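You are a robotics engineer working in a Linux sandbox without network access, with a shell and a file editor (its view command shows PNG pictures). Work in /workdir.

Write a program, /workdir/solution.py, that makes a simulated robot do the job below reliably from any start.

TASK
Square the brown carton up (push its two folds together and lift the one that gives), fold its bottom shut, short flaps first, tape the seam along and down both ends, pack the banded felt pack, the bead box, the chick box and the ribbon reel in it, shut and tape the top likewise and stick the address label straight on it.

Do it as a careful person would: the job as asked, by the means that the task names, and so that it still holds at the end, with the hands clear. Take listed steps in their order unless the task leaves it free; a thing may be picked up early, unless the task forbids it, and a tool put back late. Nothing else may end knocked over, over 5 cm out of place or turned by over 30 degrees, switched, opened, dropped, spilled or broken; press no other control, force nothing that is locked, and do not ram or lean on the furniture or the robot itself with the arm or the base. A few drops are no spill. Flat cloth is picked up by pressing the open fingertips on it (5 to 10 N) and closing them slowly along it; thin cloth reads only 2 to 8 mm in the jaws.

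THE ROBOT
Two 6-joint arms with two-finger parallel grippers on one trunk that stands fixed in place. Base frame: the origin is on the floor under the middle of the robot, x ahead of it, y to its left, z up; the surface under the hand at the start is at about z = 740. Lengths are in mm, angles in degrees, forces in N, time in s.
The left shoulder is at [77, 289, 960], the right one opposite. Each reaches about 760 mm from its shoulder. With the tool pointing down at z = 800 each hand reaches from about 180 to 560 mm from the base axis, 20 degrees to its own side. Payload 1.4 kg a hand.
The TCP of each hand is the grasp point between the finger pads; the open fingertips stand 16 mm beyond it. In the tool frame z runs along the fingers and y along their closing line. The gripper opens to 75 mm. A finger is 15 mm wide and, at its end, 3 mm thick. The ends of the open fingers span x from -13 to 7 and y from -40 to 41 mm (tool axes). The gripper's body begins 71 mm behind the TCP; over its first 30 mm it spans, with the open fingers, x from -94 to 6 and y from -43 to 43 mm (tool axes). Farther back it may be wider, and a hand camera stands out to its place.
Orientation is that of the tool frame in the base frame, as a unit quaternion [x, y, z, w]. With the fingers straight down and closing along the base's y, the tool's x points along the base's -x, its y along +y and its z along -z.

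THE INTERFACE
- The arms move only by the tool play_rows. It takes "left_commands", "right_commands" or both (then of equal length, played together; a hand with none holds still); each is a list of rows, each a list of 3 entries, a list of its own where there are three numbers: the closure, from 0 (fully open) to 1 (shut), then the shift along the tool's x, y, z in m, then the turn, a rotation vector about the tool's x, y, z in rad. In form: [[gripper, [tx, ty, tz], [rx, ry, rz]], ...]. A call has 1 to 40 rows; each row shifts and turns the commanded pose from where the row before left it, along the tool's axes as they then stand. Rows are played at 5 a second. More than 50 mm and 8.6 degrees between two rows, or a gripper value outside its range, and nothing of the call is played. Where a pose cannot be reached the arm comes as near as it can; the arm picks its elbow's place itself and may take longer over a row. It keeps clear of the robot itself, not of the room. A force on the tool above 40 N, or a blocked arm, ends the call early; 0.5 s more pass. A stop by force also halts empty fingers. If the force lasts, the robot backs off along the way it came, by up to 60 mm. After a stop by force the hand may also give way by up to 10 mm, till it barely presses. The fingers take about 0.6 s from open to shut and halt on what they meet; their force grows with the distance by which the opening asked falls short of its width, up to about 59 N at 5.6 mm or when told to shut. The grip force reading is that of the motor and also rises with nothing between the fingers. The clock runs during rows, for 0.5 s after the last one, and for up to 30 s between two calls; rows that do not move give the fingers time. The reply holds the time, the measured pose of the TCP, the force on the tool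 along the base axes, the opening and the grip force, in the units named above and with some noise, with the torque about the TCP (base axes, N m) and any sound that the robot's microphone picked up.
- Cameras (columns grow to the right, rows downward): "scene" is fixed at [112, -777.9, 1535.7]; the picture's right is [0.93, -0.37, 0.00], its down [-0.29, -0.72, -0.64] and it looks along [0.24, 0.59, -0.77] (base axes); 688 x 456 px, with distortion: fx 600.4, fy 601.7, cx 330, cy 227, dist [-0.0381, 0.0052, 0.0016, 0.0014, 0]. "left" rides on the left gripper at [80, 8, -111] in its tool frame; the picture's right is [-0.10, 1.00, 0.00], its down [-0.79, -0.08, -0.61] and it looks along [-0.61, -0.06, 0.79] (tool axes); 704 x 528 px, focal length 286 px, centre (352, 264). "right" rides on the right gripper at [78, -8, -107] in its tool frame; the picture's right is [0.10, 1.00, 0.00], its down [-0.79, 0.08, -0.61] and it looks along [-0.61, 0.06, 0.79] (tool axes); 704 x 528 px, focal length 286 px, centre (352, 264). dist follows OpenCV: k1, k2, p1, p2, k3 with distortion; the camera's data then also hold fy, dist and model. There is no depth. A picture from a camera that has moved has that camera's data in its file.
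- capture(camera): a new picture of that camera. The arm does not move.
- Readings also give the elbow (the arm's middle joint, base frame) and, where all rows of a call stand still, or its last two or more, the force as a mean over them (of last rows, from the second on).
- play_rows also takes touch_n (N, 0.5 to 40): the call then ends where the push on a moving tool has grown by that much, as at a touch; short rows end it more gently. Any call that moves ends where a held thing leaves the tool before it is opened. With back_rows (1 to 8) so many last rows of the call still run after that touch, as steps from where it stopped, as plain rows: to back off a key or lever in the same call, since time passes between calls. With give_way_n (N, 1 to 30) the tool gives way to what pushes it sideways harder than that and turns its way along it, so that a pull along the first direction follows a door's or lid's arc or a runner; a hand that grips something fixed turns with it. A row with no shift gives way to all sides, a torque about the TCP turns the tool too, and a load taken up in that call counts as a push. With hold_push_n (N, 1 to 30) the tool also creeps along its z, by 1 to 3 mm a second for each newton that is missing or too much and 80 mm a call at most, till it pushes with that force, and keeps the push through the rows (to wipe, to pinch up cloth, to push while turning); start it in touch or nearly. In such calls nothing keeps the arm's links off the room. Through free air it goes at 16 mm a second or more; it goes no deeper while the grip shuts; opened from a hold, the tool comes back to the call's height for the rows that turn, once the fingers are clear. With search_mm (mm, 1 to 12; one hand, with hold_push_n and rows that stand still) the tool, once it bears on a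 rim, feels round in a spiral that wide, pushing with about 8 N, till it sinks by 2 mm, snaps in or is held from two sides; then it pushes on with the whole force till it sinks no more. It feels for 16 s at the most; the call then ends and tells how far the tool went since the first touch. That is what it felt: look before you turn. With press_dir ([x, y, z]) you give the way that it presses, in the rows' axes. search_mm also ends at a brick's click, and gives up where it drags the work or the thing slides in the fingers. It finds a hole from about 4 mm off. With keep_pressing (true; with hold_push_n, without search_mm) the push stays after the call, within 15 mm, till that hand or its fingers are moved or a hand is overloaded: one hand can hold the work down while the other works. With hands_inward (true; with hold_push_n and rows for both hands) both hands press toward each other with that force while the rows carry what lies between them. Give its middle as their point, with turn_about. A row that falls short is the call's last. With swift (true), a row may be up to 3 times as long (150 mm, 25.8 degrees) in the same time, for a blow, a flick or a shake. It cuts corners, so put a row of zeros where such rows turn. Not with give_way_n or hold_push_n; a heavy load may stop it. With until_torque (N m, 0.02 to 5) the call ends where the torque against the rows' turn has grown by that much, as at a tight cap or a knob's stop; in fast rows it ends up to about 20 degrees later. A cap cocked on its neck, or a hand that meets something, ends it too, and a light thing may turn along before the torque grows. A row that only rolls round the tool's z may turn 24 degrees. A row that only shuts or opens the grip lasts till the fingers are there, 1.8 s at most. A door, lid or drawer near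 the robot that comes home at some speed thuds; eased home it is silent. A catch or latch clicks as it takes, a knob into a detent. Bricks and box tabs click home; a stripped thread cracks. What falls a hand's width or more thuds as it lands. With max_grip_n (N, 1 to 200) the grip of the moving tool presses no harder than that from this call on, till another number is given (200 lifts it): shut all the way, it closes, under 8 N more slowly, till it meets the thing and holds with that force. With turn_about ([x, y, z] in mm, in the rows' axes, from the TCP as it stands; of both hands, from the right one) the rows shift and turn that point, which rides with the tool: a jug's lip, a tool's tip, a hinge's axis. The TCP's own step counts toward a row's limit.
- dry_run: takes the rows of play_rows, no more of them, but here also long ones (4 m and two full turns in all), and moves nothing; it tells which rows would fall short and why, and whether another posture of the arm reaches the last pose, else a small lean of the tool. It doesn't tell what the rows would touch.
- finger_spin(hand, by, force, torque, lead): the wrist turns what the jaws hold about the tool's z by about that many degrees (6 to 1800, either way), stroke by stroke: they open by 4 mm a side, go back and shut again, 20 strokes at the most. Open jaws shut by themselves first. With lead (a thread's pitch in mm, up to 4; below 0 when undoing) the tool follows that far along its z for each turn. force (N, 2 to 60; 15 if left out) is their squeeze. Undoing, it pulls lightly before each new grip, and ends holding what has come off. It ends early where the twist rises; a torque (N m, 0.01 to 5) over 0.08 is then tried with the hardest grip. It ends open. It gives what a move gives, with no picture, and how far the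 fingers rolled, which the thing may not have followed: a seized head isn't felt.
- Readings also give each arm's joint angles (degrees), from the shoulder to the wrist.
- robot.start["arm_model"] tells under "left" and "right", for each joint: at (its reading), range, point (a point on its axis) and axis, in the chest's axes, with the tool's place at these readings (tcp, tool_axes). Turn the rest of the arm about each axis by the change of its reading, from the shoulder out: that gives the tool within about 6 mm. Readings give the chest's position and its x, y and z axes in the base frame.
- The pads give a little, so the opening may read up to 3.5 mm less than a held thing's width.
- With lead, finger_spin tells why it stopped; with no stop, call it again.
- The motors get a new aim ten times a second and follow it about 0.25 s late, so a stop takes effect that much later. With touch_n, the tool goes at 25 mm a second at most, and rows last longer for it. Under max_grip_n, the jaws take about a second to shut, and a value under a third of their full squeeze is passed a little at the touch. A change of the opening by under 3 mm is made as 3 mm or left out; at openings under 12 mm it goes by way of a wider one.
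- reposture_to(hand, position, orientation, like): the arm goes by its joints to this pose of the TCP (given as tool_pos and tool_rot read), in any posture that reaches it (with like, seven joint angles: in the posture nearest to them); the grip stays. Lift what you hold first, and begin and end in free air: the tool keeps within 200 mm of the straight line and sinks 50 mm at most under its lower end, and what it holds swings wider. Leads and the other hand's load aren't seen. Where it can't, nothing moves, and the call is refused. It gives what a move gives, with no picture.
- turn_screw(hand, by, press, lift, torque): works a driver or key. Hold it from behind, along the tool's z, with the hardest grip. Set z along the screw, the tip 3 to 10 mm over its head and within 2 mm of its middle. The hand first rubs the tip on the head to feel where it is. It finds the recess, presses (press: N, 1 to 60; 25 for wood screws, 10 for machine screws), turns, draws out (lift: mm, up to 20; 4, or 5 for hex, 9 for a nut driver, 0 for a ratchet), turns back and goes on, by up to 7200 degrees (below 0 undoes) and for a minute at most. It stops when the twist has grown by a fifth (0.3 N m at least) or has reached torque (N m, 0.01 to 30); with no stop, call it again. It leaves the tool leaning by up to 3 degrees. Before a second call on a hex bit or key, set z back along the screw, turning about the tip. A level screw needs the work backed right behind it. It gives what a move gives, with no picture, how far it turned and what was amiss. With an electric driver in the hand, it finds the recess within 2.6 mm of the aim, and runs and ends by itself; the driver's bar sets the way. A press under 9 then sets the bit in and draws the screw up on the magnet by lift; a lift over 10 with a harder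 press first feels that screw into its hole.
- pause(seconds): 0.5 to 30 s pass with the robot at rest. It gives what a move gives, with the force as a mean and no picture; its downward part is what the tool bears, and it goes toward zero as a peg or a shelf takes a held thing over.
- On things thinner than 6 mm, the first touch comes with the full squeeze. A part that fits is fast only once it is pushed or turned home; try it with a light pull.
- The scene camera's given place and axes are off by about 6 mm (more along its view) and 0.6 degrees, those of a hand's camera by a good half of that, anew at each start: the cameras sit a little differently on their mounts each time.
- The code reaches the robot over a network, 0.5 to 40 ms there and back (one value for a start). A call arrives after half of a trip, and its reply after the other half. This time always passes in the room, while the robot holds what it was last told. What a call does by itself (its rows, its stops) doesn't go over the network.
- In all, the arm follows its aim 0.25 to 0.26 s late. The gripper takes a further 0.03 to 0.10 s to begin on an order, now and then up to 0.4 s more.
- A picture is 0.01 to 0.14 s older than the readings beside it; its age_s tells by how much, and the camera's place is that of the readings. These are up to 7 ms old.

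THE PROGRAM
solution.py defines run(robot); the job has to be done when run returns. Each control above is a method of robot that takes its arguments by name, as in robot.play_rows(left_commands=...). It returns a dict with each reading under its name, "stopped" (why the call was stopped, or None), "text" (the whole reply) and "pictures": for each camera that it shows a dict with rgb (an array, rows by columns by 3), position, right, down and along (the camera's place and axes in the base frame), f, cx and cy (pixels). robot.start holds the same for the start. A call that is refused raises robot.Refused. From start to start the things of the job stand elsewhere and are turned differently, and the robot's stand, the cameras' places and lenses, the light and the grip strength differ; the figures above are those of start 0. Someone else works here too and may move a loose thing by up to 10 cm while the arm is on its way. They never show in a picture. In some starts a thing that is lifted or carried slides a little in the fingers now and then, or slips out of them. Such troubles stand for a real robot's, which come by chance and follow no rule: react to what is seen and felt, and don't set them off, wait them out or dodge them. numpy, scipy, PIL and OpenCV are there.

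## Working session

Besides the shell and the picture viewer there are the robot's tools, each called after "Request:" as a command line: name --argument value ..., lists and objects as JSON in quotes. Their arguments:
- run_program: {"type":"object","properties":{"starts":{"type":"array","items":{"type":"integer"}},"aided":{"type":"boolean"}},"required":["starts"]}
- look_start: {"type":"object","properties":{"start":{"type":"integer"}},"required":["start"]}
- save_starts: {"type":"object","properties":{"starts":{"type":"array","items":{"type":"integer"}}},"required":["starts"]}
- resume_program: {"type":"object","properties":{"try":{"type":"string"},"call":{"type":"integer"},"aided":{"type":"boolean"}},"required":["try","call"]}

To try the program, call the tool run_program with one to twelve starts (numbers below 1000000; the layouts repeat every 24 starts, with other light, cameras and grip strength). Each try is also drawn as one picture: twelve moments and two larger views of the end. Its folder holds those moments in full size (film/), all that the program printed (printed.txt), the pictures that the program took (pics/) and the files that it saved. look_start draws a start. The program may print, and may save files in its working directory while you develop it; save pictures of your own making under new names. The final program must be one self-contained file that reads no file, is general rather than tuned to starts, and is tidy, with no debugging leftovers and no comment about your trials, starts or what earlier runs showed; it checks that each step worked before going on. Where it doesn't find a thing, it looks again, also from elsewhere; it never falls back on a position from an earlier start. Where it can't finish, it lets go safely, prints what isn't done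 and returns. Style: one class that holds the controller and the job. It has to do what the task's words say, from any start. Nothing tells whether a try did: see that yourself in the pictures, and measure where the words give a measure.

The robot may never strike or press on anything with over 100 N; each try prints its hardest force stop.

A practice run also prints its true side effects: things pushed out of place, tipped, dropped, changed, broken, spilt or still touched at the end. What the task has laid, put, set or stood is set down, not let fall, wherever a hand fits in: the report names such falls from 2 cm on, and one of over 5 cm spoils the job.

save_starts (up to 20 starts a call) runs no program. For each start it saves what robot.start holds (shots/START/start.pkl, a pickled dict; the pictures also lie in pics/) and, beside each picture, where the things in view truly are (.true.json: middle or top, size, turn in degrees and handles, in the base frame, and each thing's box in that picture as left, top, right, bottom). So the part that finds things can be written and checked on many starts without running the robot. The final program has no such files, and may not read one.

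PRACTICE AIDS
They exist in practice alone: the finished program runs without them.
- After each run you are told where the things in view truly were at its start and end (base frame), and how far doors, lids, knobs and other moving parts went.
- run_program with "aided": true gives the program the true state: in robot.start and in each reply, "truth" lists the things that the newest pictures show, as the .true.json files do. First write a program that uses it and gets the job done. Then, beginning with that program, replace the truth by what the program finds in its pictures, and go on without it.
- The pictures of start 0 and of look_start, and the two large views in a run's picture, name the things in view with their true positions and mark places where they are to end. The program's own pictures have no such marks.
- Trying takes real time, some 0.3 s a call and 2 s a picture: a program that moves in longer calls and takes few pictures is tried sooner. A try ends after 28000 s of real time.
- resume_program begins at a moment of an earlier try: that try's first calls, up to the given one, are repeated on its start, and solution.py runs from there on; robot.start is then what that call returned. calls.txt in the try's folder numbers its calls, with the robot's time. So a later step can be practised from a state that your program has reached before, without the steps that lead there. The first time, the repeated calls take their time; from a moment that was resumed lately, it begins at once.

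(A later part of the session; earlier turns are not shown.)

View /workdir/runs/138_start32/film.png

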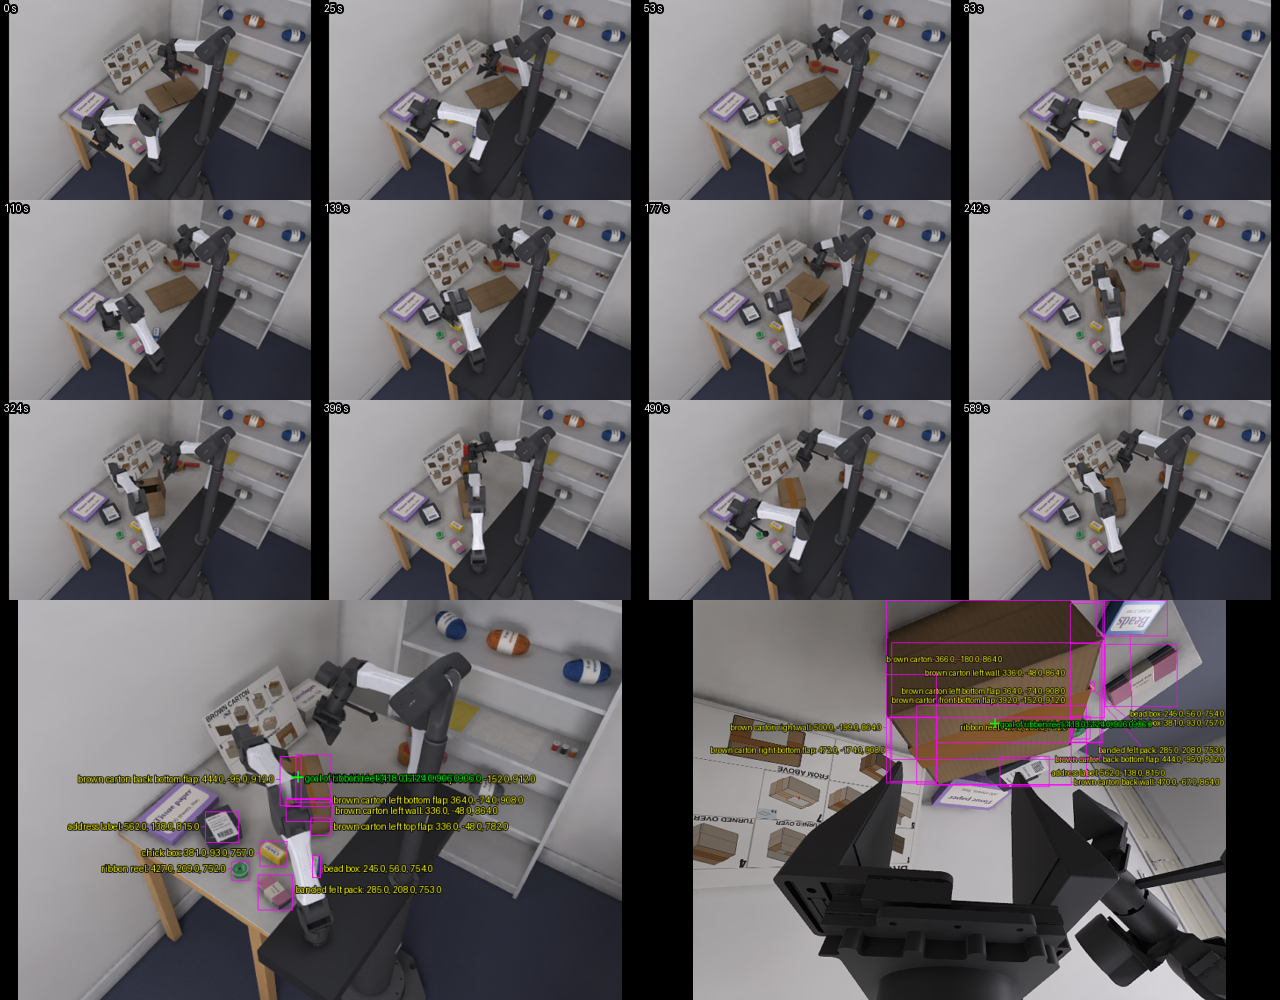

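```bash
cd /workdir; cat > /tmp/ext.py <<'E'
import sys; sys.path.insert(0,'/workdir')
from x3 import *
g=Dev(None,None,at=1)
for c in (267,268,280,292):
    st=load_state(138,c,32); g.__dict__.update(st); q=g.angles('right'); C,R=g.balls('right',q)
    print(c,f0(q),[f0(np.r_[p,r]) for p,r in zip(C[-10:],R[-10:])], f0(C[(C[:,1]-R).argmin()]))
for run in ('138','132','127'):
  for d in sorted(glob.glob('/workdir/runs/%s_start*'%run)):
    best={}
    for f in glob.glob(d+'/state/*.pk'):
        st=pickle.load(open(f,'rb')); g.__dict__.update(st)
        for h in SIDE:
            C,R=g.balls(h,g.angles(h)); e=SIDE[h]*C[:,1]+R; i=e.argmax()
            if e[i]>best.get(h,(0,))[0]: best[h]=(e[i],f0(C[i]),os.path.basename(f)[:-3],i-len(e))
    print(run,d[-2:],int(d[-2:])%24,*['%.0f %s c%s b%d'%best[h] for h in SIDE],'gun',f0(g.gun_home))
E
python3 /tmp/ext.py
```

```text
267 [4 3 87 69 71 -21] ['[442 -271 1227 36]', '[421 -272 1268 32]', '[361 -277 1281 42]', '[312 -281 1270 38]', '[262 -284 1259 38]', '[213 -288 1248 38]', '[164 -292 1237 38]', '[115 -296 1226 38]', '[112 -296 1160 40]', '[108 -296 1094 40]'] [108 -296 1094]Traceback (most recent call last):
  File "/tmp/ext.py", line 5, in <module>
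    st=load_state(138,c,32); g.__dict__.update(st); q=g.angles('right'); C,R=g.balls('right',q)
  File "/workdir/dev.py", line 14, in load_state
    return pickle.load(open(glob.glob('/workdir/runs/%03d_start%s/state/%d.pk'%(run,start,call))[0],'rb'))
                            ~~~~~~~~~~~~~~~~~~~~~~~~~~~~~~~~~~~~~~~~~~~~~~~~~~~~~~~~~~~~~~~~~~~~^^^
IndexError: list index out of range
```

```bash
cd /workdir; sed -i 's/for c in (267,268,280,292):/for c in (269,281,293):/' /tmp/ext.py; python3 /tmp/ext.py
```

```text
269 [-65 63 37 80 90 19] ['[322 -809 1014 36]', '[320 -805 1059 32]', '[298 -757 1093 42]', '[276 -712 1091 38]', '[255 -666 1089 38]', '[233 -620 1086 38]', '[212 -575 1084 38]', '[190 -529 1082 38]', '[165 -476 1052 40]', '[140 -423 1023 40]'] [322 -809 1014]
281 [-66 61 41 72 89 14] ['[318 -815 1014 36]', '[314 -807 1059 32]', '[291 -757 1087 42]', '[270 -711 1088 38]', '[249 -665 1088 38]', '[228 -619 1088 38]', '[207 -573 1089 38]', '[186 -527 1089 38]', '[162 -475 1058 40]', '[138 -422 1026 40]'] [318 -815 1014]
293 [-58 55 45 72 87 10] ['[378 -769 1049 36]', '[372 -760 1094 32]', '[342 -713 1120 42]', '[316 -670 1119 38]', '[289 -627 1117 38]', '[262 -585 1115 38]', '[235 -542 1114 38]', '[208 -499 1112 38]', '[179 -453 1075 40]', '[150 -407 1037 40]'] [378 -769 1049]
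138 32 8 484 [360 470 1139] c320 b-32 851 [318 -815 1014] c281 b-10 gun [610 -603 8]
138 34 10 481 [365 468 1131] c576 b-32 832 [276 -796 919] c336 b-10 gun [514 -692 10]
138 36 12 485 [369 471 1145] c359 b-32 826 [315 -790 913] c363 b-10 gun [546 -672 12]
138 44 20 480 [369 467 1136] c486 b-32 813 [358 -777 921] c241 b-10 gun [606 -658 5]
138 47 23 488 [362 474 1151] c571 b-32 758 [440 -722 978] c507 b-10 gun [667 -609 -4]
138 77 5 483 [368 470 1137] c527 b-32 720 [464 -684 984] c170 b-10 gun [658 -585 -17]
138 78 6 506 [449 470 1083] c409 b-10 744 [419 -708 982] c533 b-10 gun [687 -604 -6]
138 79 7 479 [366 465 1140] c658 b-32 743 [461 -707 992] c237 b-10 gun [632 -554 3]
138 81 9 483 [362 469 1140] c651 b-32 708 [450 -672 984] c257 b-10 gun [632 -490 25]
138 83 11 483 [365 469 1124] c492 b-32 683 [381 -659 940] c637 b-11 gun [726 -496 8]
138 85 13 485 [373 471 1139] c560 b-32 710 [365 -674 918] c219 b-10 gun [561 -551 5]
138 86 14 487 [349 474 1117] c269 b-32 816 [383 -780 1003] c50 b-10 gun [664 -695 6]
132 25 1 482 [369 469 1143] c142 b-32 723 [445 -687 914] c480 b-10 gun [624 -553 6]
132 26 2 487 [367 473 1146] c167 b-32 713 [463 -677 915] c268 b-10 gun [643 -488 30]
132 27 3 484 [366 470 1138] c387 b-32 801 [292 -765 919] c235 b-10 gun [515 -653 6]
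132 28 4 478 [383 465 1127] c471 b-32 767 [386 -731 922] c549 b-10 gun [695 -551 18]
132 32 8 485 [357 471 1143] c267 b-32 781 [411 -757 869] c260 b-11 gun [610 -602 9]
132 34 10 483 [369 470 1130] c233 b-32 838 [270 -802 935] c599 b-10 gun [521 -692 9]
132 36 12 489 [418 475 1161] c406 b-32 825 [316 -789 976] c257 b-10 gun [544 -674 12]
132 39 15 481 [375 467 1134] c603 b-32 832 [331 -796 940] c600 b-10 gun [686 -734 4]
132 42 18 483 [364 470 1135] c92 b-32 770 [291 -734 933] c622 b-10 gun [527 -569 24]
132 43 19 487 [360 473 1145] c557 b-32 673 [417 -649 871] c48 b-11 gun [684 -471 15]
132 45 21 479 [371 465 1135] c245 b-32 761 [334 -725 916] c168 b-10 gun [518 -645 -16]
132 46 22 482 [352 468 1134] c69 b-32 833 [299 -797 992] c61 b-10 gun [614 -697 -1]
127 24 0 479 [370 466 1133] c39 b-32 754 [295 -718 915] c169 b-10 gun [518 -606 6]
127 29 5 479 [361 465 1132] c1 b-32 723 [472 -687 919] c290 b-10 gun [659 -587 -17]
127 30 6 487 [366 474 1138] c687 b-32 763 [395 -727 1011] c223 b-10 gun [686 -602 -5]
127 31 7 480 [361 467 1139] c51 b-32 732 [467 -696 979] c482 b-10 gun [634 -551 3]
127 33 9 485 [364 472 1141] c449 b-32 707 [454 -671 914] c502 b-10 gun [636 -488 26]
127 35 11 483 [360 469 1121] c484 b-32 681 [482 -645 918] c541 b-10 gun [723 -497 8]
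127 37 13 488 [370 474 1136] c456 b-32 711 [375 -675 985] c535 b-10 gun [561 -550 5]
127 38 14 485 [361 472 1135] c492 b-32 829 [360 -793 920] c545 b-10 gun [667 -692 6]
127 40 16 480 [373 466 1150] c198 b-32 766 [441 -730 932] c48 b-10 gun [724 -562 26]
127 41 17 485 [365 471 1143] c630 b-32 775 [400 -739 995] c50 b-10 gun [663 -561 28]
127 76 4 479 [362 466 1133] c1 b-32 743 [418 -707 923] c203 b-10 gun [694 -557 17]
127 80 8 486 [360 472 1143] c614 b-32 770 [404 -734 916] c565 b-10 gun [609 -606 8]
```

```bash
cd /workdir; cat > /tmp/ext2.py <<'E'
import sys; sys.path.insert(0,'/workdir')
from x3 import *
I=[]
for k in range(24):
    E,R,inl=truth_places(k); c=table_corner(inl>0)
    print(k,f0(c),'gun',f0(R['gun']),'width to gun %.0f'%(c[1]-R['gun'][1]))
    f=glob.glob('/workdir/shots/%d/pics/*scene.png'%k)
    im=cv2.resize(cv2.imread(f[0]),(344,228)) if f else np.zeros((228,344,3),'u1'); cv2.putText(im,str(k),(4,20),0,.7,(0,255,255),2); I.append(im)
cv2.imwrite('v/o.png',np.vstack([np.hstack(I[i:i+6]) for i in range(0,24,6)]))
E
python3 /tmp/ext2.py
```

```text
0 [148 328] gun [512 -606 6] width to gun 934
1 [264 384] gun [627 -555 5] width to gun 939
2 [212 340] gun [647 -484 30] width to gun 824
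3 [148 284] gun [510 -657 5] width to gun 941
4 [256 388] gun [705 -552 17] width to gun 940
5 [304 380] gun [661 -586 -17] width to gun 966
6 [248 336] gun [685 -604 -6] width to gun 940
7 [256 328] gun [637 -552 3] width to gun 880
8 [192 336] gun [602 -606 8] width to gun 942
9 [196 384] gun [635 -490 25] width to gun 874
10 [144 236] gun [515 -693 8] width to gun 929
11 [296 340] gun [720 -501 8] width to gun 841
12 [160 232] gun [545 -677 12] width to gun 909
13 [200 388] gun [565 -549 5] width to gun 937
14 [296 240] gun [665 -692 6] width to gun 932
15 [304 232] gun [684 -735 4] width to gun 967
16 [304 280] gun [716 -562 27] width to gun 842
17 [260 332] gun [668 -565 28] width to gun 897
18 [144 332] gun [529 -567 25] width to gun 899
19 [304 456] gun [685 -473 14] width to gun 929
20 [252 276] gun [613 -662 5] width to gun 938
21 [200 332] gun [516 -650 -17] width to gun 982
22 [240 284] gun [614 -697 -1] width to gun 981
23 [264 288] gun [671 -606 -4] width to gun 894
```

View /workdir/v/o.png

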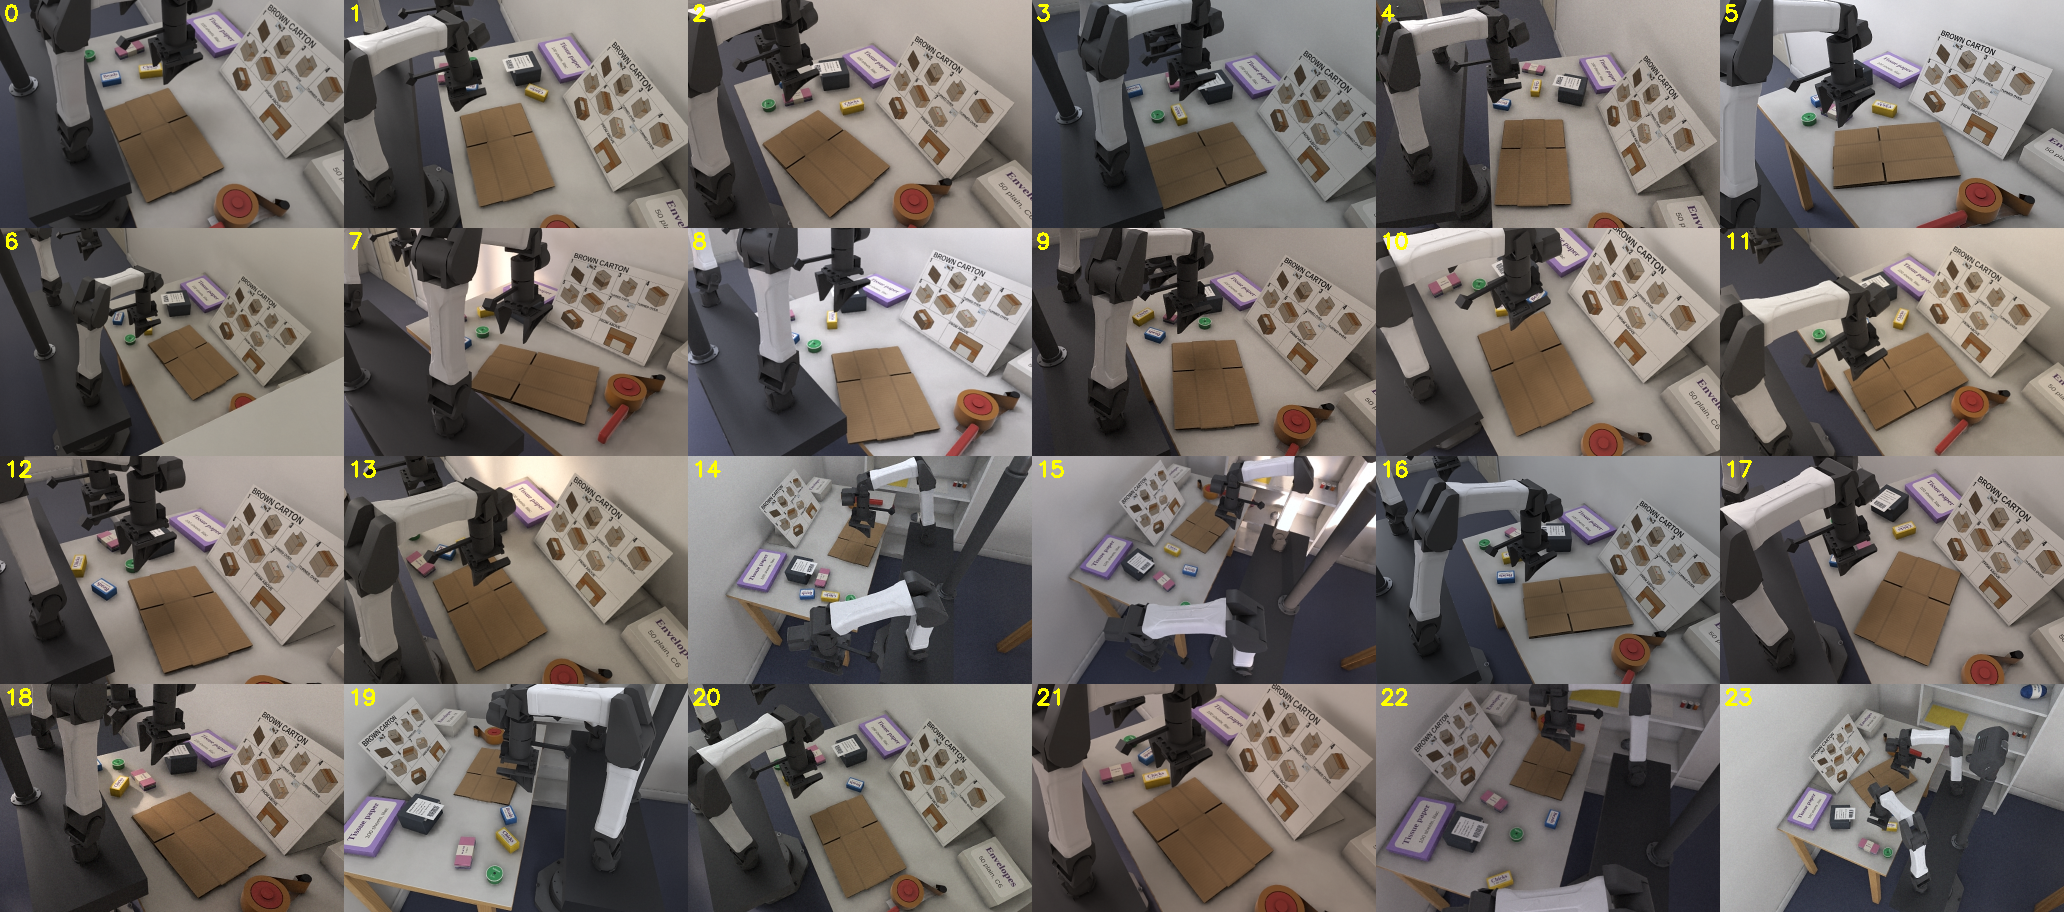

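```bash
cd /workdir; cat src/80_pack.py; sed -n '/== step 11/,$p' runs/138_start36/log.txt | cut -c1-200 | head -30
```

```text
    # ------------------------------------------------------------------ the goods

    def plan_pick(self, hand, name, place, lean):
        """A way down to a thing, which the jaws take across its width; the hand leans by so much at the most."""
        centre, axes, half = bulk(name, place)[name]
        slanted = lean > 0
        tilt, roll, spin, aside = combinations(np.arange(-lean, lean + 1, 4), range(-20, 21, 10) if slanted else (0,), spins(half),
                                               (-1, 0, 1) if slanted and half[0] > half[1] else (0,))
        tool = axes @ turn(Z, spin) @ DOWN @ turn(Y, tilt) @ turn(X, roll)
        tip = TIP + times(np.where(half[0] > half[1], 9, 2), X)
        depth = np.minimum(13 + np.abs(roll) / 2 + np.abs(tilt) / 10, 2 * half[2] - 5 - np.abs(roll) / 2 - 10 * np.abs(sin(tilt)))
        place = centre + times(half[2] - depth, Z) + times(aside * (half[0] - 17), axes[:, 0])
        blocks = self.surroundings(name) + [(BEAM[0] + min(12 + 4 * self.attempt, 20) * X, *BEAM[1:])]
        knots = [dict(place=place + times(height, unit(Z - tool[:, :, 2])), axes=tool, blocks=blocks,
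                      dislike=np.abs(tilt) / 6 + np.abs(roll) / 3 + 6 * np.abs(aside)) for height in (80, 40, 0)]
        return self.plan(hand, knots, tip, min(2 * half[1] + 22, STROKE), PARKED, rigid=True, touching=True)

    def grip_on(self, hand, name, q):
        """The pose that a thing takes in the tool's frame when the jaws shut on it at these joint angles."""
        position, tool = self.pose(hand, q)
        return tool.T @ (self.blocks[name][0] - position) * vec(1, 0, 1), frame(tool[2] * vec(1, 0, 1), X + 0.01 * Z)

    def pick(self, hand, name, lean):
        """Take a thing and lift it."""
        way = self.approach(name, lambda: {hand: self.plan_pick(hand, name, self.places[name], lean)})[hand]
        self.settle(hand, way["q"][1], mm=15)
        self.settle(hand, way["q"][2])
        if self.attempt < 3 and not self.stays(name, hand, way["q"][2]):
            self.follow({hand: way}, [1, 0], mm=20)
            raise Trouble(f"the {name} isn't between the fingers")
        half, (point, held) = GOODS[name], self.grip_on(hand, name, self.angles(hand))
        squeeze, least = (9, 2 * half[1] - 18) if name == "felt pack" else (20, 2 * half[2] - 4)
        if not least < self.jaws(hand, 0, max_grip_n=squeeze) < 2 * half[1] + 4:
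            self.let_go(hand, way["opening"])
            self.follow({hand: way}, [1, 0], mm=20)
            raise Trouble(f"the fingers missed the {name}")
        balls, self.way_back = filled(half), way
        self.hold(hand, name, (point, held), np.column_stack([point + balls[:, :3] @ held.T, balls[:, 3]]))
        self.follow({hand: way}, [1, 0], mm=20)

    def plan_set(self, hand, name, grip, place):
        """A way on which a held thing comes down on the table."""
        (point, held), (centre, axes, half) = grip, bulk(name, place)[name]
        knots = [dict(place=centre + height * Z, axes=axes @ turn(Z, spins(half)) @ held.T, blocks=self.surroundings("table", name))
                 for height in (70, 20, 0)]
        return self.plan(hand, knots, point, 2 * half[1] + 14, PARKED, rigid=True)

    def pickers(self, name, place):
        """The ways of those hands that can take a thing at a place nearly as well as either, the best first."""
        ways = {hand: self.plan_pick(hand, name, place, MOST_LEAN) for hand in SIDE}
        hands = sorted(filter(ways.get, SIDE), key=lambda hand: ways[hand]["cost"])
        return {hand: ways[hand] for hand in hands if ways[hand]["cost"] < ways[hands[0]]["cost"] + 6 + 10 * self.attempt}

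    def draw_clear(self, name, takeable):
        """Press on a thing that the jaws can't get at, and draw it to a place nearby at which they can."""
        others = [footprint(block) for block in self.surroundings("table", "back", name)]
        tools, push = ATTITUDES[ATTITUDES[:, 2, 2] < -cos(55)], 12 if name == "gun" else 5

        def room(place):
            blocks = bulk(name, place).values()
            return min(min(block_gaps(spots(block), others).min(), self.ashore(block) or -99) for block in blocks)

        def planner():
            start = self.places[name]
            centre, _, half = next(iter(bulk(name, start).values()))
            shifts = [length * heading(deg) for length in (60, 100, 140, 180) for deg in (180, 150, 210, 120, 240, 90, 270, 30, 330)]
            for shift in shifts:
                if min(room(start + share * shift) for share in (0.3, 0.6, 1)) > min(room(start), 15) - 2 and takeable(start + 0.7 * shift):
                    knots = [press_knot(centre + share * shift + (half[2] + height) * Z, Z, force, self.within_reach(name), tools)
                             for share, height, force in ((0, 60, 0), (0, 4, 0), (0, 0, push), (0.5, 0, push), (1, 0, push), (0.9, 4, 0), (0.9, 60, 0))]
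                    return self.best_hand(lambda hand: self.plan(hand, knots, TIP, 0, PARKED, touching=True))
            raise NoWay(f"the {name} lies out of reach")

        self.follow(self.approach(name, planner), range(1, 7))
        self.locate(name)

    def move_thing(self, name, places):
        """Take a thing to the first of some places that a hand can bring it to."""
        grips = {hand: self.grip_on(hand, name, way["q"][2]) for hand, way in self.pickers(name, self.places[name]).items()}
        if not grips:
            return self.draw_clear(name, lambda place: self.pickers(name, place))
        for place in places:
            for hand, grip in grips.items():
                if self.plan_set(hand, name, grip, place):
                    self.pick(hand, name, MOST_LEAN)
                    return self.set_down(hand, chain([place], places))
        raise NoWay(f"there is no room for the {name}")

    def set_down(self, hand, places):
        """Set a held thing down at the first of some places that the hand can reach, else where it was taken."""
        name, grip = self.held[hand]
        ways = ((self.plan_set(hand, name, grip, place), place) for place in places)
        way, place = next((pair for pair in ways if pair[0]), (self.way_back, self.places[name]))
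        self.park(OTHER[hand])
        self.arrive({hand: {**way, "opening": 0}})
        self.follow({hand: way}, [1], mm=15)
        self.settle(hand, way["q"][2])
        self.let_go(hand, way["opening"])
        self.note(name, place)
        self.follow({hand: way}, [1, 0], mm=20)

    def plan_stow(self, box, name, grip):
        """A way on which the right hand lowers a thing into the carton.

        The short flaps will sweep both ends of the carton, so the things lie in two stacks across its middle. The
        hand nearly fills the carton; it leans so as to reach the sides.
        """
        (centre, axes), (point, held), half = box, grip, GOODS[name]
        side, out, under = STOWAGE[name]
        floor = TABLE + FLOOR + (2 * GOODS[under][2] if under else 0)
        last = axes @ turn(X, side * 18) @ frame(-Z, -X)
        place = vec(*centre[:2], floor + 3 + np.abs(last[2] @ held) @ half) + axes @ vec(6, side * out, 0) - last @ (point * Z)
        blocks = self.surroundings("carton") + open_carton(box, dict.fromkeys(FLAPS, 0))
        knots = []
        for height in (205, 170, 135, 105, 80, 60, 40, 22, 0):
            pitch, ahead, back, rise = combinations(np.arange(0, height / 5 + 1, 5), np.arange(0, height / 6 + 1, 8),
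                                                    np.linspace(0, min(5 + height / 3, out), 4), (0,) if height else (0, 3, 6, 9, 12))
            knots.append(dict(place=place + times(height + rise, Z) + times(ahead, axes[:, 0]) - times(side * back, axes[:, 1]),
                              axes=axes @ turn(X, side * 18) @ turn(Y, -pitch) @ frame(-Z, -X), blocks=blocks,
                              dislike=rise / 3 + 3 * back * (height == 0)))
        way = self.plan("right", knots, 0 * Z, 2 * half[1] + 7, PARKED)
        return way and {**way, "opening": 0}

    def stow(self):
        name, grip = self.held["right"]
        ways = self.approach("carton", lambda: {"right": self.plan_stow(self.box, name, grip)})
        self.follow(ways, [1, 2], mm=16)
        trim = self.track(ways, range(3, 9), gain=0.5, most=4, mm=12)
        self.let_go("right", 2 * GOODS[name][1] + 7)
        self.forget(name)
        self.follow(ways, range(7, -1, -1), trim=trim, mm=16)

    def handovers(self, name):
        """Places beside the carton from which the right hand can take a thing upright, the easy ones first."""
        for most in (5, np.inf):
            for y, x, azimuth in zip(*combinations((-40, -70, -10, 20), (400, 370, 430), (-20, -45, 5, 30, -70))):
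                way = self.ashore(bulk(name, (x, y, azimuth))[name]) > 10 and self.plan_pick("right", name, (x, y, azimuth), 0)
                if way and way["cost"] < most:
                    yield vec(x, y, azimuth)

    def shows_inside(self, name, view):
        """Whether a thing's colour shows inside the open carton."""
        pixels = np.argwhere(view.mask(name))[:, ::-1]
        origin, axes = view.camera(self.error[view.hand])
        rays = view.rays(pixels) @ axes.T
        rim = origin + times((self.box[0][2] + HALF_HEIGHT - origin[2]) / rays[:, 2], rays)
        return (np.abs((rim - self.box[0]) @ self.box[1]) < OUTSIDE + 5 * Z).all(1).sum() > 120

    def look_inside(self, name):
        self.park("left")
        return self.shows_inside(name, *self.overview(self.box[0] + 20 * Z, ["right"], 0))

    def pack(self, name):
        if self.attempt and self.look_inside(name):
            return self.forget(name)
        self.bring(PACKING[:2], PACKING[2])
        for _ in range(3):
            if not self.plan_pick("right", name, self.places[name], 0):
                self.move_thing(name, chain(self.handovers(name), self.free_places(name, [], WORK)))
        self.pick("right", name, 0)
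        self.stow()
        if not (self.shows_inside(name, self.view("right")) or self.look_inside(name)):
            self.note(name, self.places[name])
            raise Trouble(f"the {name} doesn't show in the carton")
529 964.2 == step 11 pack the bead box cpu 5
531 967.4    fit chick box 1 x1 0.79 [211 38 64] d [-0 -0 -0]
531 967.4    fit chick box 1 x1 0.79 [211 37 64] d [-0 -1 -1]
537 972.3    fit chick box 1 x1 0.89 [210 39 64] d [-1 2 -0]
537 972.3 stays chick box True [1.0 0.3 0.8]
Trouble while trying to pack the chick box: the fingers missed the chick box.
549 994.5    fit carton 2 x1 0.90 [415 -270 -0 -3 7 -0 7 -3 90 90 90 90] d [1 0 -0]
549 994.5    fit carton 2 x11 0.87 [415 -269 -0 -3 6 -0 7 3 90 90 90 90] d [1 1 -0]
549 994.5 BOX [404 -279 790] az168  bbf:90 fbf:90 ftf:1 rw:88
552 1003.8 inside chick box False
552 1003.8 felt [0 34 20] 180; bead [-2 37 47] 3; chick [-254 265 17] 74; ribbon [-253 410 12] -143;
554 1010.1    fit chick box 1 x1 0.84 [211 37 64] d [0 -0 -0]
560 1015.0    fit chick box 1 x1 0.89 [212 38 64] d [1 1 -0]
560 1015.0 stays chick box True [0.8 0.6 0.7]
Trouble while trying to pack the chick box: the fingers missed the chick box.
571 1034.3    fit carton 2 x1 0.91 [413 -271 0 -3 6 1 4 -2 90 90 90 90] d [-2 -2 0]
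571 1034.3 BOX [404 -279 790] az168  bbf:90 fbf:90 ftf:1 rw:88
574 1041.8 inside chick box False
574 1041.8 felt [0 34 20] 180; bead [-2 37 47] 3; chick [-254 265 17] 74; ribbon [-253 410 12] -143;
576 1048.1    fit chick box 1 x1 0.96 [211 37 63] d [0 0 -1]
582 1052.9    fit chick box 1 x1 0.96 [211 38 63] d [-0 1 -0]
582 1052.9 stays chick box True [-0.5 -0.8 -0.2]
Trouble while trying to pack the chick box: the fingers missed the chick box.
593 1071.5    fit carton 2 x1 0.91 [415 -270 -0 -3 7 0 6 -4 90 90 90 90] d [1 2 -0]
593 1071.5 BOX [404 -279 790] az168  bbf:90 fbf:90 ftf:1 rw:88
596 1079.1 inside chick box False
596 1079.1 felt [0 34 20] 180; bead [-2 37 47] 3; chick [-254 264 17] 70; ribbon [-253 410 12] -143;
598 1085.3    fit chick box 1 x1 0.96 [212 36 59] d [0 -0 -4]
Trouble while trying to pack the chick box: the fingers missed the chick box.
614 1110.3    fit carton 2 x1 0.91 [415 -269 0 -4 7 -0 6 -4 90 90 90 90] d [0 1 0]
```

```bash
cd /workdir; cat > /tmp/p36.py <<'E'
import sys; sys.path.insert(0,'/workdir')
from x3 import *
g=Dev(None,None,at=1)
for c in range(530,543):
    try: st=load_state(138,c,36)
    except IndexError: continue
    g.__dict__.update(st); p,R=g.pose('right'); print(c,f0(p),'z',f2(R[:,2]),'y',f2(R[:,1]),'q',f0(g.angles('right')),'w',g.reading['right_grip_width'],g.reading['right_grip_force'],g.opening['right'],f0(g.reading['right_force']),[ (k,v) for k,v in g.reading.items() if 'reach' in k or k=='stopped' and v])
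E
python3 /tmp/p36.py; sed -n 531,541p runs/138_start36/calls.txt | cut -c1-250; ls runs/138_start36/pics | tail -60 | head -30 | tr '\n' ' '; python3 - <<'E'
import pickle,cv2,numpy as np
I=[pickle.load(open('/workdir/runs/138_start36/v%03d.pkl'%c,'rb'))['pic']['rgb'][...,::-1] for c in (531,537)]
cv2.imwrite('/workdir/v/o.png',np.hstack(I))
E
```

```text
530 [236 33 850] z [-0.30 0.15 -0.94] y [-0.85 0.41 0.34] q [54 38 86 59 69 -9] w 62.1 0.0 62.0 [-1 -0 0] []
531 [236 33 850] z [-0.30 0.15 -0.94] y [-0.85 0.41 0.34] q [54 38 86 59 69 -9] w 62.1 0.0 62.0 [-1 -0 0] []
532 [232 35 849] z [-0.30 0.15 -0.94] y [-0.85 0.40 0.34] q [55 39 85 60 69 -9] w 62.1 0.0 62.0 [-2 -3 1] []
533 [226 42 812] z [-0.31 0.15 -0.94] y [-0.85 0.40 0.34] q [56 42 88 53 69 -8] w 62.1 0.1 62.0 [-2 -0 0] []
534 [225 40 810] z [-0.31 0.15 -0.94] y [-0.85 0.40 0.34] q [56 42 89 52 69 -8] w 62.1 0.1 62.0 [-0 -1 0] []
535 [219 42 770] z [-0.31 0.15 -0.94] y [-0.85 0.40 0.34] q [57 47 91 45 69 -7] w 62.1 0.1 62.0 [0 0 0] []
536 [218 42 769] z [-0.31 0.14 -0.94] y [-0.85 0.41 0.34] q [57 47 91 45 69 -7] w 62.1 0.0 62.0 [-0 -2 -0] []
537 [218 42 769] z [-0.31 0.14 -0.94] y [-0.85 0.41 0.34] q [57 47 91 45 69 -7] w 62.1 0.0 62.0 [-0 -2 -0] []
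538 [219 42 770] z [-0.31 0.14 -0.94] y [-0.84 0.41 0.35] q [57 47 91 45 69 -7] w 45.3 17.7 0 [0 0 2] []
539 [218 41 769] z [-0.32 0.14 -0.94] y [-0.84 0.41 0.35] q [57 47 91 46 69 -7] w 62.3 0.0 62.0 [-1 -0 1] []
540 [230 35 845] z [-0.32 0.13 -0.94] y [-0.84 0.41 0.35] q [55 40 85 60 69 -9] w 62.3 0.1 62.0 [0 0 -2] []
541 [229 34 844] z [-0.32 0.13 -0.94] y [-0.84 0.41 0.35] q [55 40 85 60 69 -8] w 62.3 0.1 62.0 [-1 -3 -0] []
542 [229 34 845] z [-0.32 0.13 -0.94] y [-0.84 0.42 0.35] q [55 40 85 60 69 -8] w 62.3 0.1 62.0 [-0 0 0] []
531 967.4 s capture
532 968.3 s play_rows
533 969.5 s play_rows
534 970.2 s play_rows
535 971.5 s play_rows
536 972.3 s play_rows
537 972.3 s capture
538 974.1 s play_rows
539 975.2 s play_rows
540 976.8 s play_rows
541 977.6 s play_rows
560_right.json 560_right.png 566_right.json 566_right.png 570_right.json 570_right.png 581_right.json 581_right.png 583_right.json 583_right.png 589_right.json 589_right.png 600_left.json 600_left.png 601_right.json 601_right.png 604_right.json 604_right.png 606_right.json 606_right.png 613_right.json 613_right.png 623_left.json 623_left.png 624_right.json 624_right.png 627_right.json 627_right.png 629_right.json 629_right.png 
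```

View /workdir/v/o.png

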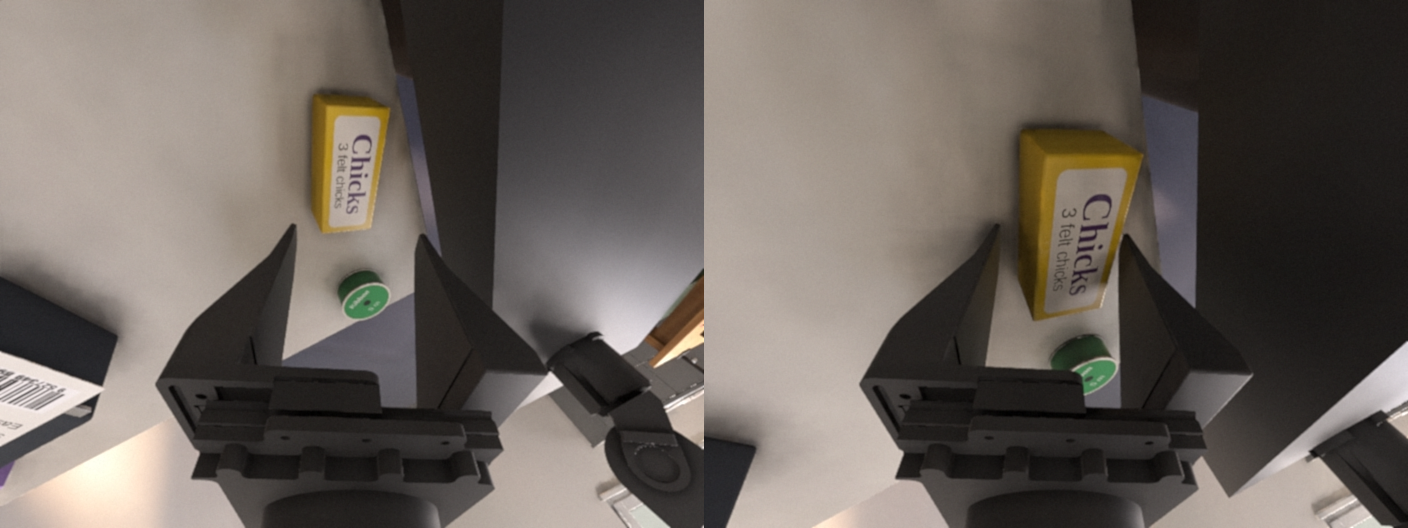

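```bash
cd /workdir; sed -n '/survey/,$p' runs/138_start86/log.txt | cut -c1-170 | head -90
```

```text
 38  56.4 survey flat 0.96 [446 -245 -95]; gun 0.97 [664 -695 6]; felt 0.99 [539 18 94]; bead 0.66 [576 131 19]; chick 0.84 [461 116 8]; ribbon 0.97 [363 104 5]; feeder 0
 38  56.4 == step 0 find the things cpu 13
 41  73.9    fit gun 1 x1 0.95 [667 -696 6] d [3 -1 -0]
 45  77.4    fit gun 1 x1 0.78 [667 -696 6] d [0 -1 -0]
 45  77.4 stays gun True [-0.1 -0.2 0.4]
 50  83.5    fit gun 1 x1 0.94 [596 -665 20] d [3 1 -1]
 50  83.5 == step 1 turn the tape gun to the hand cpu 1
 53  91.7    fit felt pack 1 x1 0.97 [540 18 94] d [1 0 0]
 59 102.7    fit felt pack 1 x1 0.96 [542 16 94] d [2 -2 -0]
 59 102.7 stays felt pack True [0.9 0.1 1.7]
 70 120.9    fit carton 2 x1 0.98 [446 -245 -95] d [1 -1 -0]
 75 133.9    fit carton 2 x1 0.99 [414 -176 -90] d [4 -11 -0]
 78 136.9    fit carton 2 x1 0.99 [415 -176 -90] d [0 -0 0]
 97 191.2    fit carton 2 x1 0.91 [406 -244 0 3 -1 0 -0 0 0 0 -1 -3] d [-8 -3 0]
 97 191.2    fit carton 2 x1 0.33 [405 -242 -90] d [-10 -66 -0]
 97 191.2    fit carton 2 x1 0.34 [549 -229 -171] d [-31 27 9]
 97 191.2    fit carton 2 x1 0.41 [388 -260 0] d [-0 -16 10]
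 97 191.2    fit carton 2 x1 0.29 [666 -260 -180] d [14 -4 -0]
 97 191.2 BOX [405 -254 819] az89 x[-0.01 -1.00 -0.00]z[1.00 -0.01 -0.00] rw:93
          skew -88
 97 191.2 == step 2 square the carton up cpu 8
100 199.2    fit carton 1 x1 0.98 [406 -244 0 3 -1 0 0 1 0 0 -1 -2] d [-0 0 0]
108 215.9    fit carton 2 x1 0.63 [438 -96 -5 -7 -13 -3 3 -9 -1 0 -2 0] d [2 13 -5]
108 215.9    fit carton 2 x11 0.65 [430 -99 -6 -5 -12 1 -2 -8 -1 0 -0 0] d [-6 10 -6]
108 215.9    fit carton 2 x1 -0.02 [471 -242 -19 -32 -4 -11 -0 0 0 0 -1 5] d [65 2 -19]
108 215.9    fit carton 2 x11 0.26 [446 -150 44 6 -24 -7 0 1 0 0 -1 -3] d [40 94 44]
111 224.4    fit carton 2 x1 0.76 [440 -104 1 9 -9 -2 3 -16 2 -2 8 -4] d [4 5 1]
111 224.4    fit carton 2 x11 0.78 [440 -103 1 11 -10 -1 -8 -12 3 -2 8 -5] d [4 6 1]
111 224.4    fit carton 2 x1 0.36 [440 -187 -11 -16 -1 -7 -0 -3 0 -2 -0 -3] d [34 57 -11]
111 224.4    fit carton 2 x11 0.29 [469 -86 -36 0 -5 0 0 -34 1 0 -1 -4] d [62 158 -36]
139 280.3    fit carton 13 x1 0.79 [443 -99 -1 4 4 3 -4 -8 6 7 -7 3] d [7 10 -1]
139 280.3    fit carton 13 x11 0.74 [440 -98 -5 -1 -2 1 4 -10 4 9 -11 10] d [4 11 -5]
139 280.3    fit carton 13 x1 0.22 [407 -184 -11 -13 1 26 -20 -0 -3 17 4 -13] d [1 60 -11]
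139 280.3    fit carton 13 x11 0.55 [435 -100 -37 16 31 -1 24 -14 25 -1 21 -23] d [29 144 -37]
139 280.3 BOX [441 -109 878] az142 x[0.79 -0.62 -0.00]z[0.14 0.19 -0.97] bbf:-4 ftf:2 ltf:1
          skew 4
139 280.3 == step 3 stand it bottom up cpu 28
142 299.8    fit carton 2 x1 0.80 [445 -92 -1 2 2 3 -7 -10 2 -2 -14 3] d [2 7 -1]
142 299.8    fit carton 2 x1 0.77 [462 -79 -1 -0 3 6 -2 -12 2 -8 -14 3] d [19 19 -1]
Trouble while trying to fold the bottom's short flaps: the carton isn't where it was.
150 309.9    fit carton 2 x1 0.61 [445 -102 2 2 -7 -9 -17 -8 6 7 -18 3] d [1 -3 2]
150 309.9    fit carton 2 x11 0.58 [442 -91 2 -1 1 -1 -16 -13 9 7 -12 4] d [-2 8 2]
153 316.2    fit carton 2 x1 0.66 [436 -106 2 9 -9 3 -2 -14 1 -4 -7 3] d [-7 -7 2]
153 316.2    fit carton 2 x11 0.67 [436 -106 2 9 -9 3 -2 -14 1 -4 -7 3] d [-7 -7 2]
181 367.7    fit carton 13 x1 0.79 [443 -99 1 5 8 0 -13 -15 7 8 -6 13] d [-0 -0 1]
181 367.7    fit carton 13 x11 0.74 [437 -105 -0 2 -0 1 3 -12 5 7 -12 -1] d [-7 -7 -0]
181 367.7 BOX [440 -113 878] az144 x[0.81 -0.59 -0.00]z[0.14 0.19 -0.97] bbf:-3 btf:-1 ftf:1 ltf:1
          skew 7
184 380.9    fit carton 2 x1 0.78 [443 -96 0 4 1 1 -13 -15 4 -4 -17 13] d [0 3 0]
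184 380.9    fit carton 2 x1 0.75 [453 -92 1 4 -5 -3 -13 -15 2 -8 -15 13] d [10 7 1]
Trouble while trying to fold the bottom's short flaps: the carton isn't where it was.
192 390.0    fit carton 2 x1 0.60 [436 -99 -0 2 -15 1 -12 -14 7 8 -6 13] d [-7 0 -0]
192 390.0    fit carton 2 x11 0.64 [427 -109 -2 1 -7 3 -5 -14 7 8 -6 13] d [-16 -10 -2]
195 395.5    fit carton 2 x1 0.71 [438 -112 4 12 -6 -9 -8 -14 6 -7 -6 13] d [-5 -13 4]
195 395.5    fit carton 2 x11 0.71 [438 -112 4 12 -6 -9 -8 -14 6 -7 -6 13] d [-5 -13 4]
223 448.1    fit carton 13 x1 0.62 [442 -100 2 6 -1 -0 -16 -18 5 11 -4 14] d [-1 -1 2]
223 448.1    fit carton 13 x11 0.63 [441 -100 3 7 -1 1 -16 -20 5 10 -4 15] d [-2 -1 3]
223 448.1 BOX [467 -100 881] az144 x[0.79 -0.58 -0.19]z[-0.15 0.11 -0.98] bbf:-3 btf:-1 ftf:1 ltf:1
231 464.7    fit carton 2 x1 0.63 [454 -92 0 -2 -16 3 -12 -15 7 8 -6 13] d [11 7 0]
231 464.7    fit carton 2 x11 0.60 [458 -72 -2 -5 -29 9 -14 -15 1 8 -6 -2] d [15 27 -2]
231 464.7    fit carton 2 x1 0.63 [454 -92 0 -2 -16 3 -12 -15 7 8 -6 13] d [11 7 0]
231 464.7    fit carton 2 x11 0.60 [458 -72 -2 -5 -29 9 -14 -15 1 8 -6 -2] d [15 27 -2]
234 472.0    fit carton 2 x1 0.63 [448 -86 5 8 -25 1 -11 -14 9 8 -7 13] d [5 13 5]
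234 472.0    fit carton 2 x11 0.65 [468 -80 1 -0 -6 -9 -10 -15 6 8 4 13] d [25 20 1]
234 472.0    fit carton 2 x1 0.63 [448 -86 5 8 -25 1 -11 -14 9 8 -7 13] d [5 13 5]
234 472.0    fit carton 2 x11 0.65 [468 -80 1 -0 -6 -9 -10 -15 6 8 4 13] d [25 20 1]
262 531.6    fit carton 13 x1 0.77 [462 -94 5 6 -10 7 -13 -15 12 11 4 18] d [19 6 5]
262 531.6    fit carton 13 x11 0.77 [463 -93 5 6 -10 9 -15 -15 11 12 4 19] d [20 7 5]
262 531.6    fit carton 13 x1 0.77 [462 -94 5 6 -10 7 -13 -15 12 11 4 18] d [19 6 5]
262 531.6    fit carton 13 x11 0.77 [463 -93 5 6 -10 9 -15 -15 11 12 4 19] d [20 7 5]
262 531.6 BOX [461 -130 864] az151  bbf:-4 ftf:1 ltf:1
          skew 13
265 549.8    fit carton 1 x1 0.74 [462 -102 4 13 -11 1 -12 -15 12 11 4 18] d [0 -9 4]
265 549.8    fit carton 1 x1 0.75 [462 -117 5 15 -10 -0 -13 -15 12 11 4 18] d [0 -23 5]
Trouble while trying to fold the bottom's short flaps: the carton isn't where it was.
273 557.2    fit carton 2 x1 0.73 [464 -112 -1 5 -3 8 -13 -14 0 4 1 18] d [2 -18 -1]
273 557.2    fit carton 2 x11 0.85 [461 -123 5 13 -2 3 -11 -15 5 -2 -0 18] d [-1 -30 5]
273 557.2 BOX [461 -130 864] az151  bbf:-4 ltf:1 rw:77
          skew 13
276 564.7    fit carton 1 x1 0.67 [463 -122 0 13 -1 1 -8 -15 5 -2 -0 18] d [1 1 0]
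276 564.7    fit carton 1 x1 0.67 [466 -122 0 12 -1 0 -8 -15 3 -2 -0 18] d [4 1 0]
Trouble while trying to fold the bottom's short flaps: the fingers missed the flap.
288 578.9    fit carton 2 x1 0.81 [471 -110 -0 13 -0 3 -8 -15 3 -2 1 18] d [10 13 -0]
288 578.9    fit carton 2 x11 0.80 [471 -110 -0 13 -0 3 -8 -15 3 -2 1 18] d [10 13 -0]
288 578.9 BOX [471 -118 864] az151  bbf:-4 btf:1 fbf:1 ltf:1 rw:77
          skew 13
291 586.8    fit carton 1 x1 0.52 [472 -109 0 13 0 1 -5 -15 3 -2 1 18] d [1 2 0]
291 586.8    fit carton 1 x1 0.52 [473 -106 0 12 0 1 -5 -15 2 -2 1 18] d [2 4 0]
Trouble while trying to fold the bottom's short flaps: the fingers missed the flap.
303 599.9    fit carton 2 x1 0.73 [478 -100 -3 10 -0 5 1 -14 1 -2 3 18] d [7 10 -3]
```

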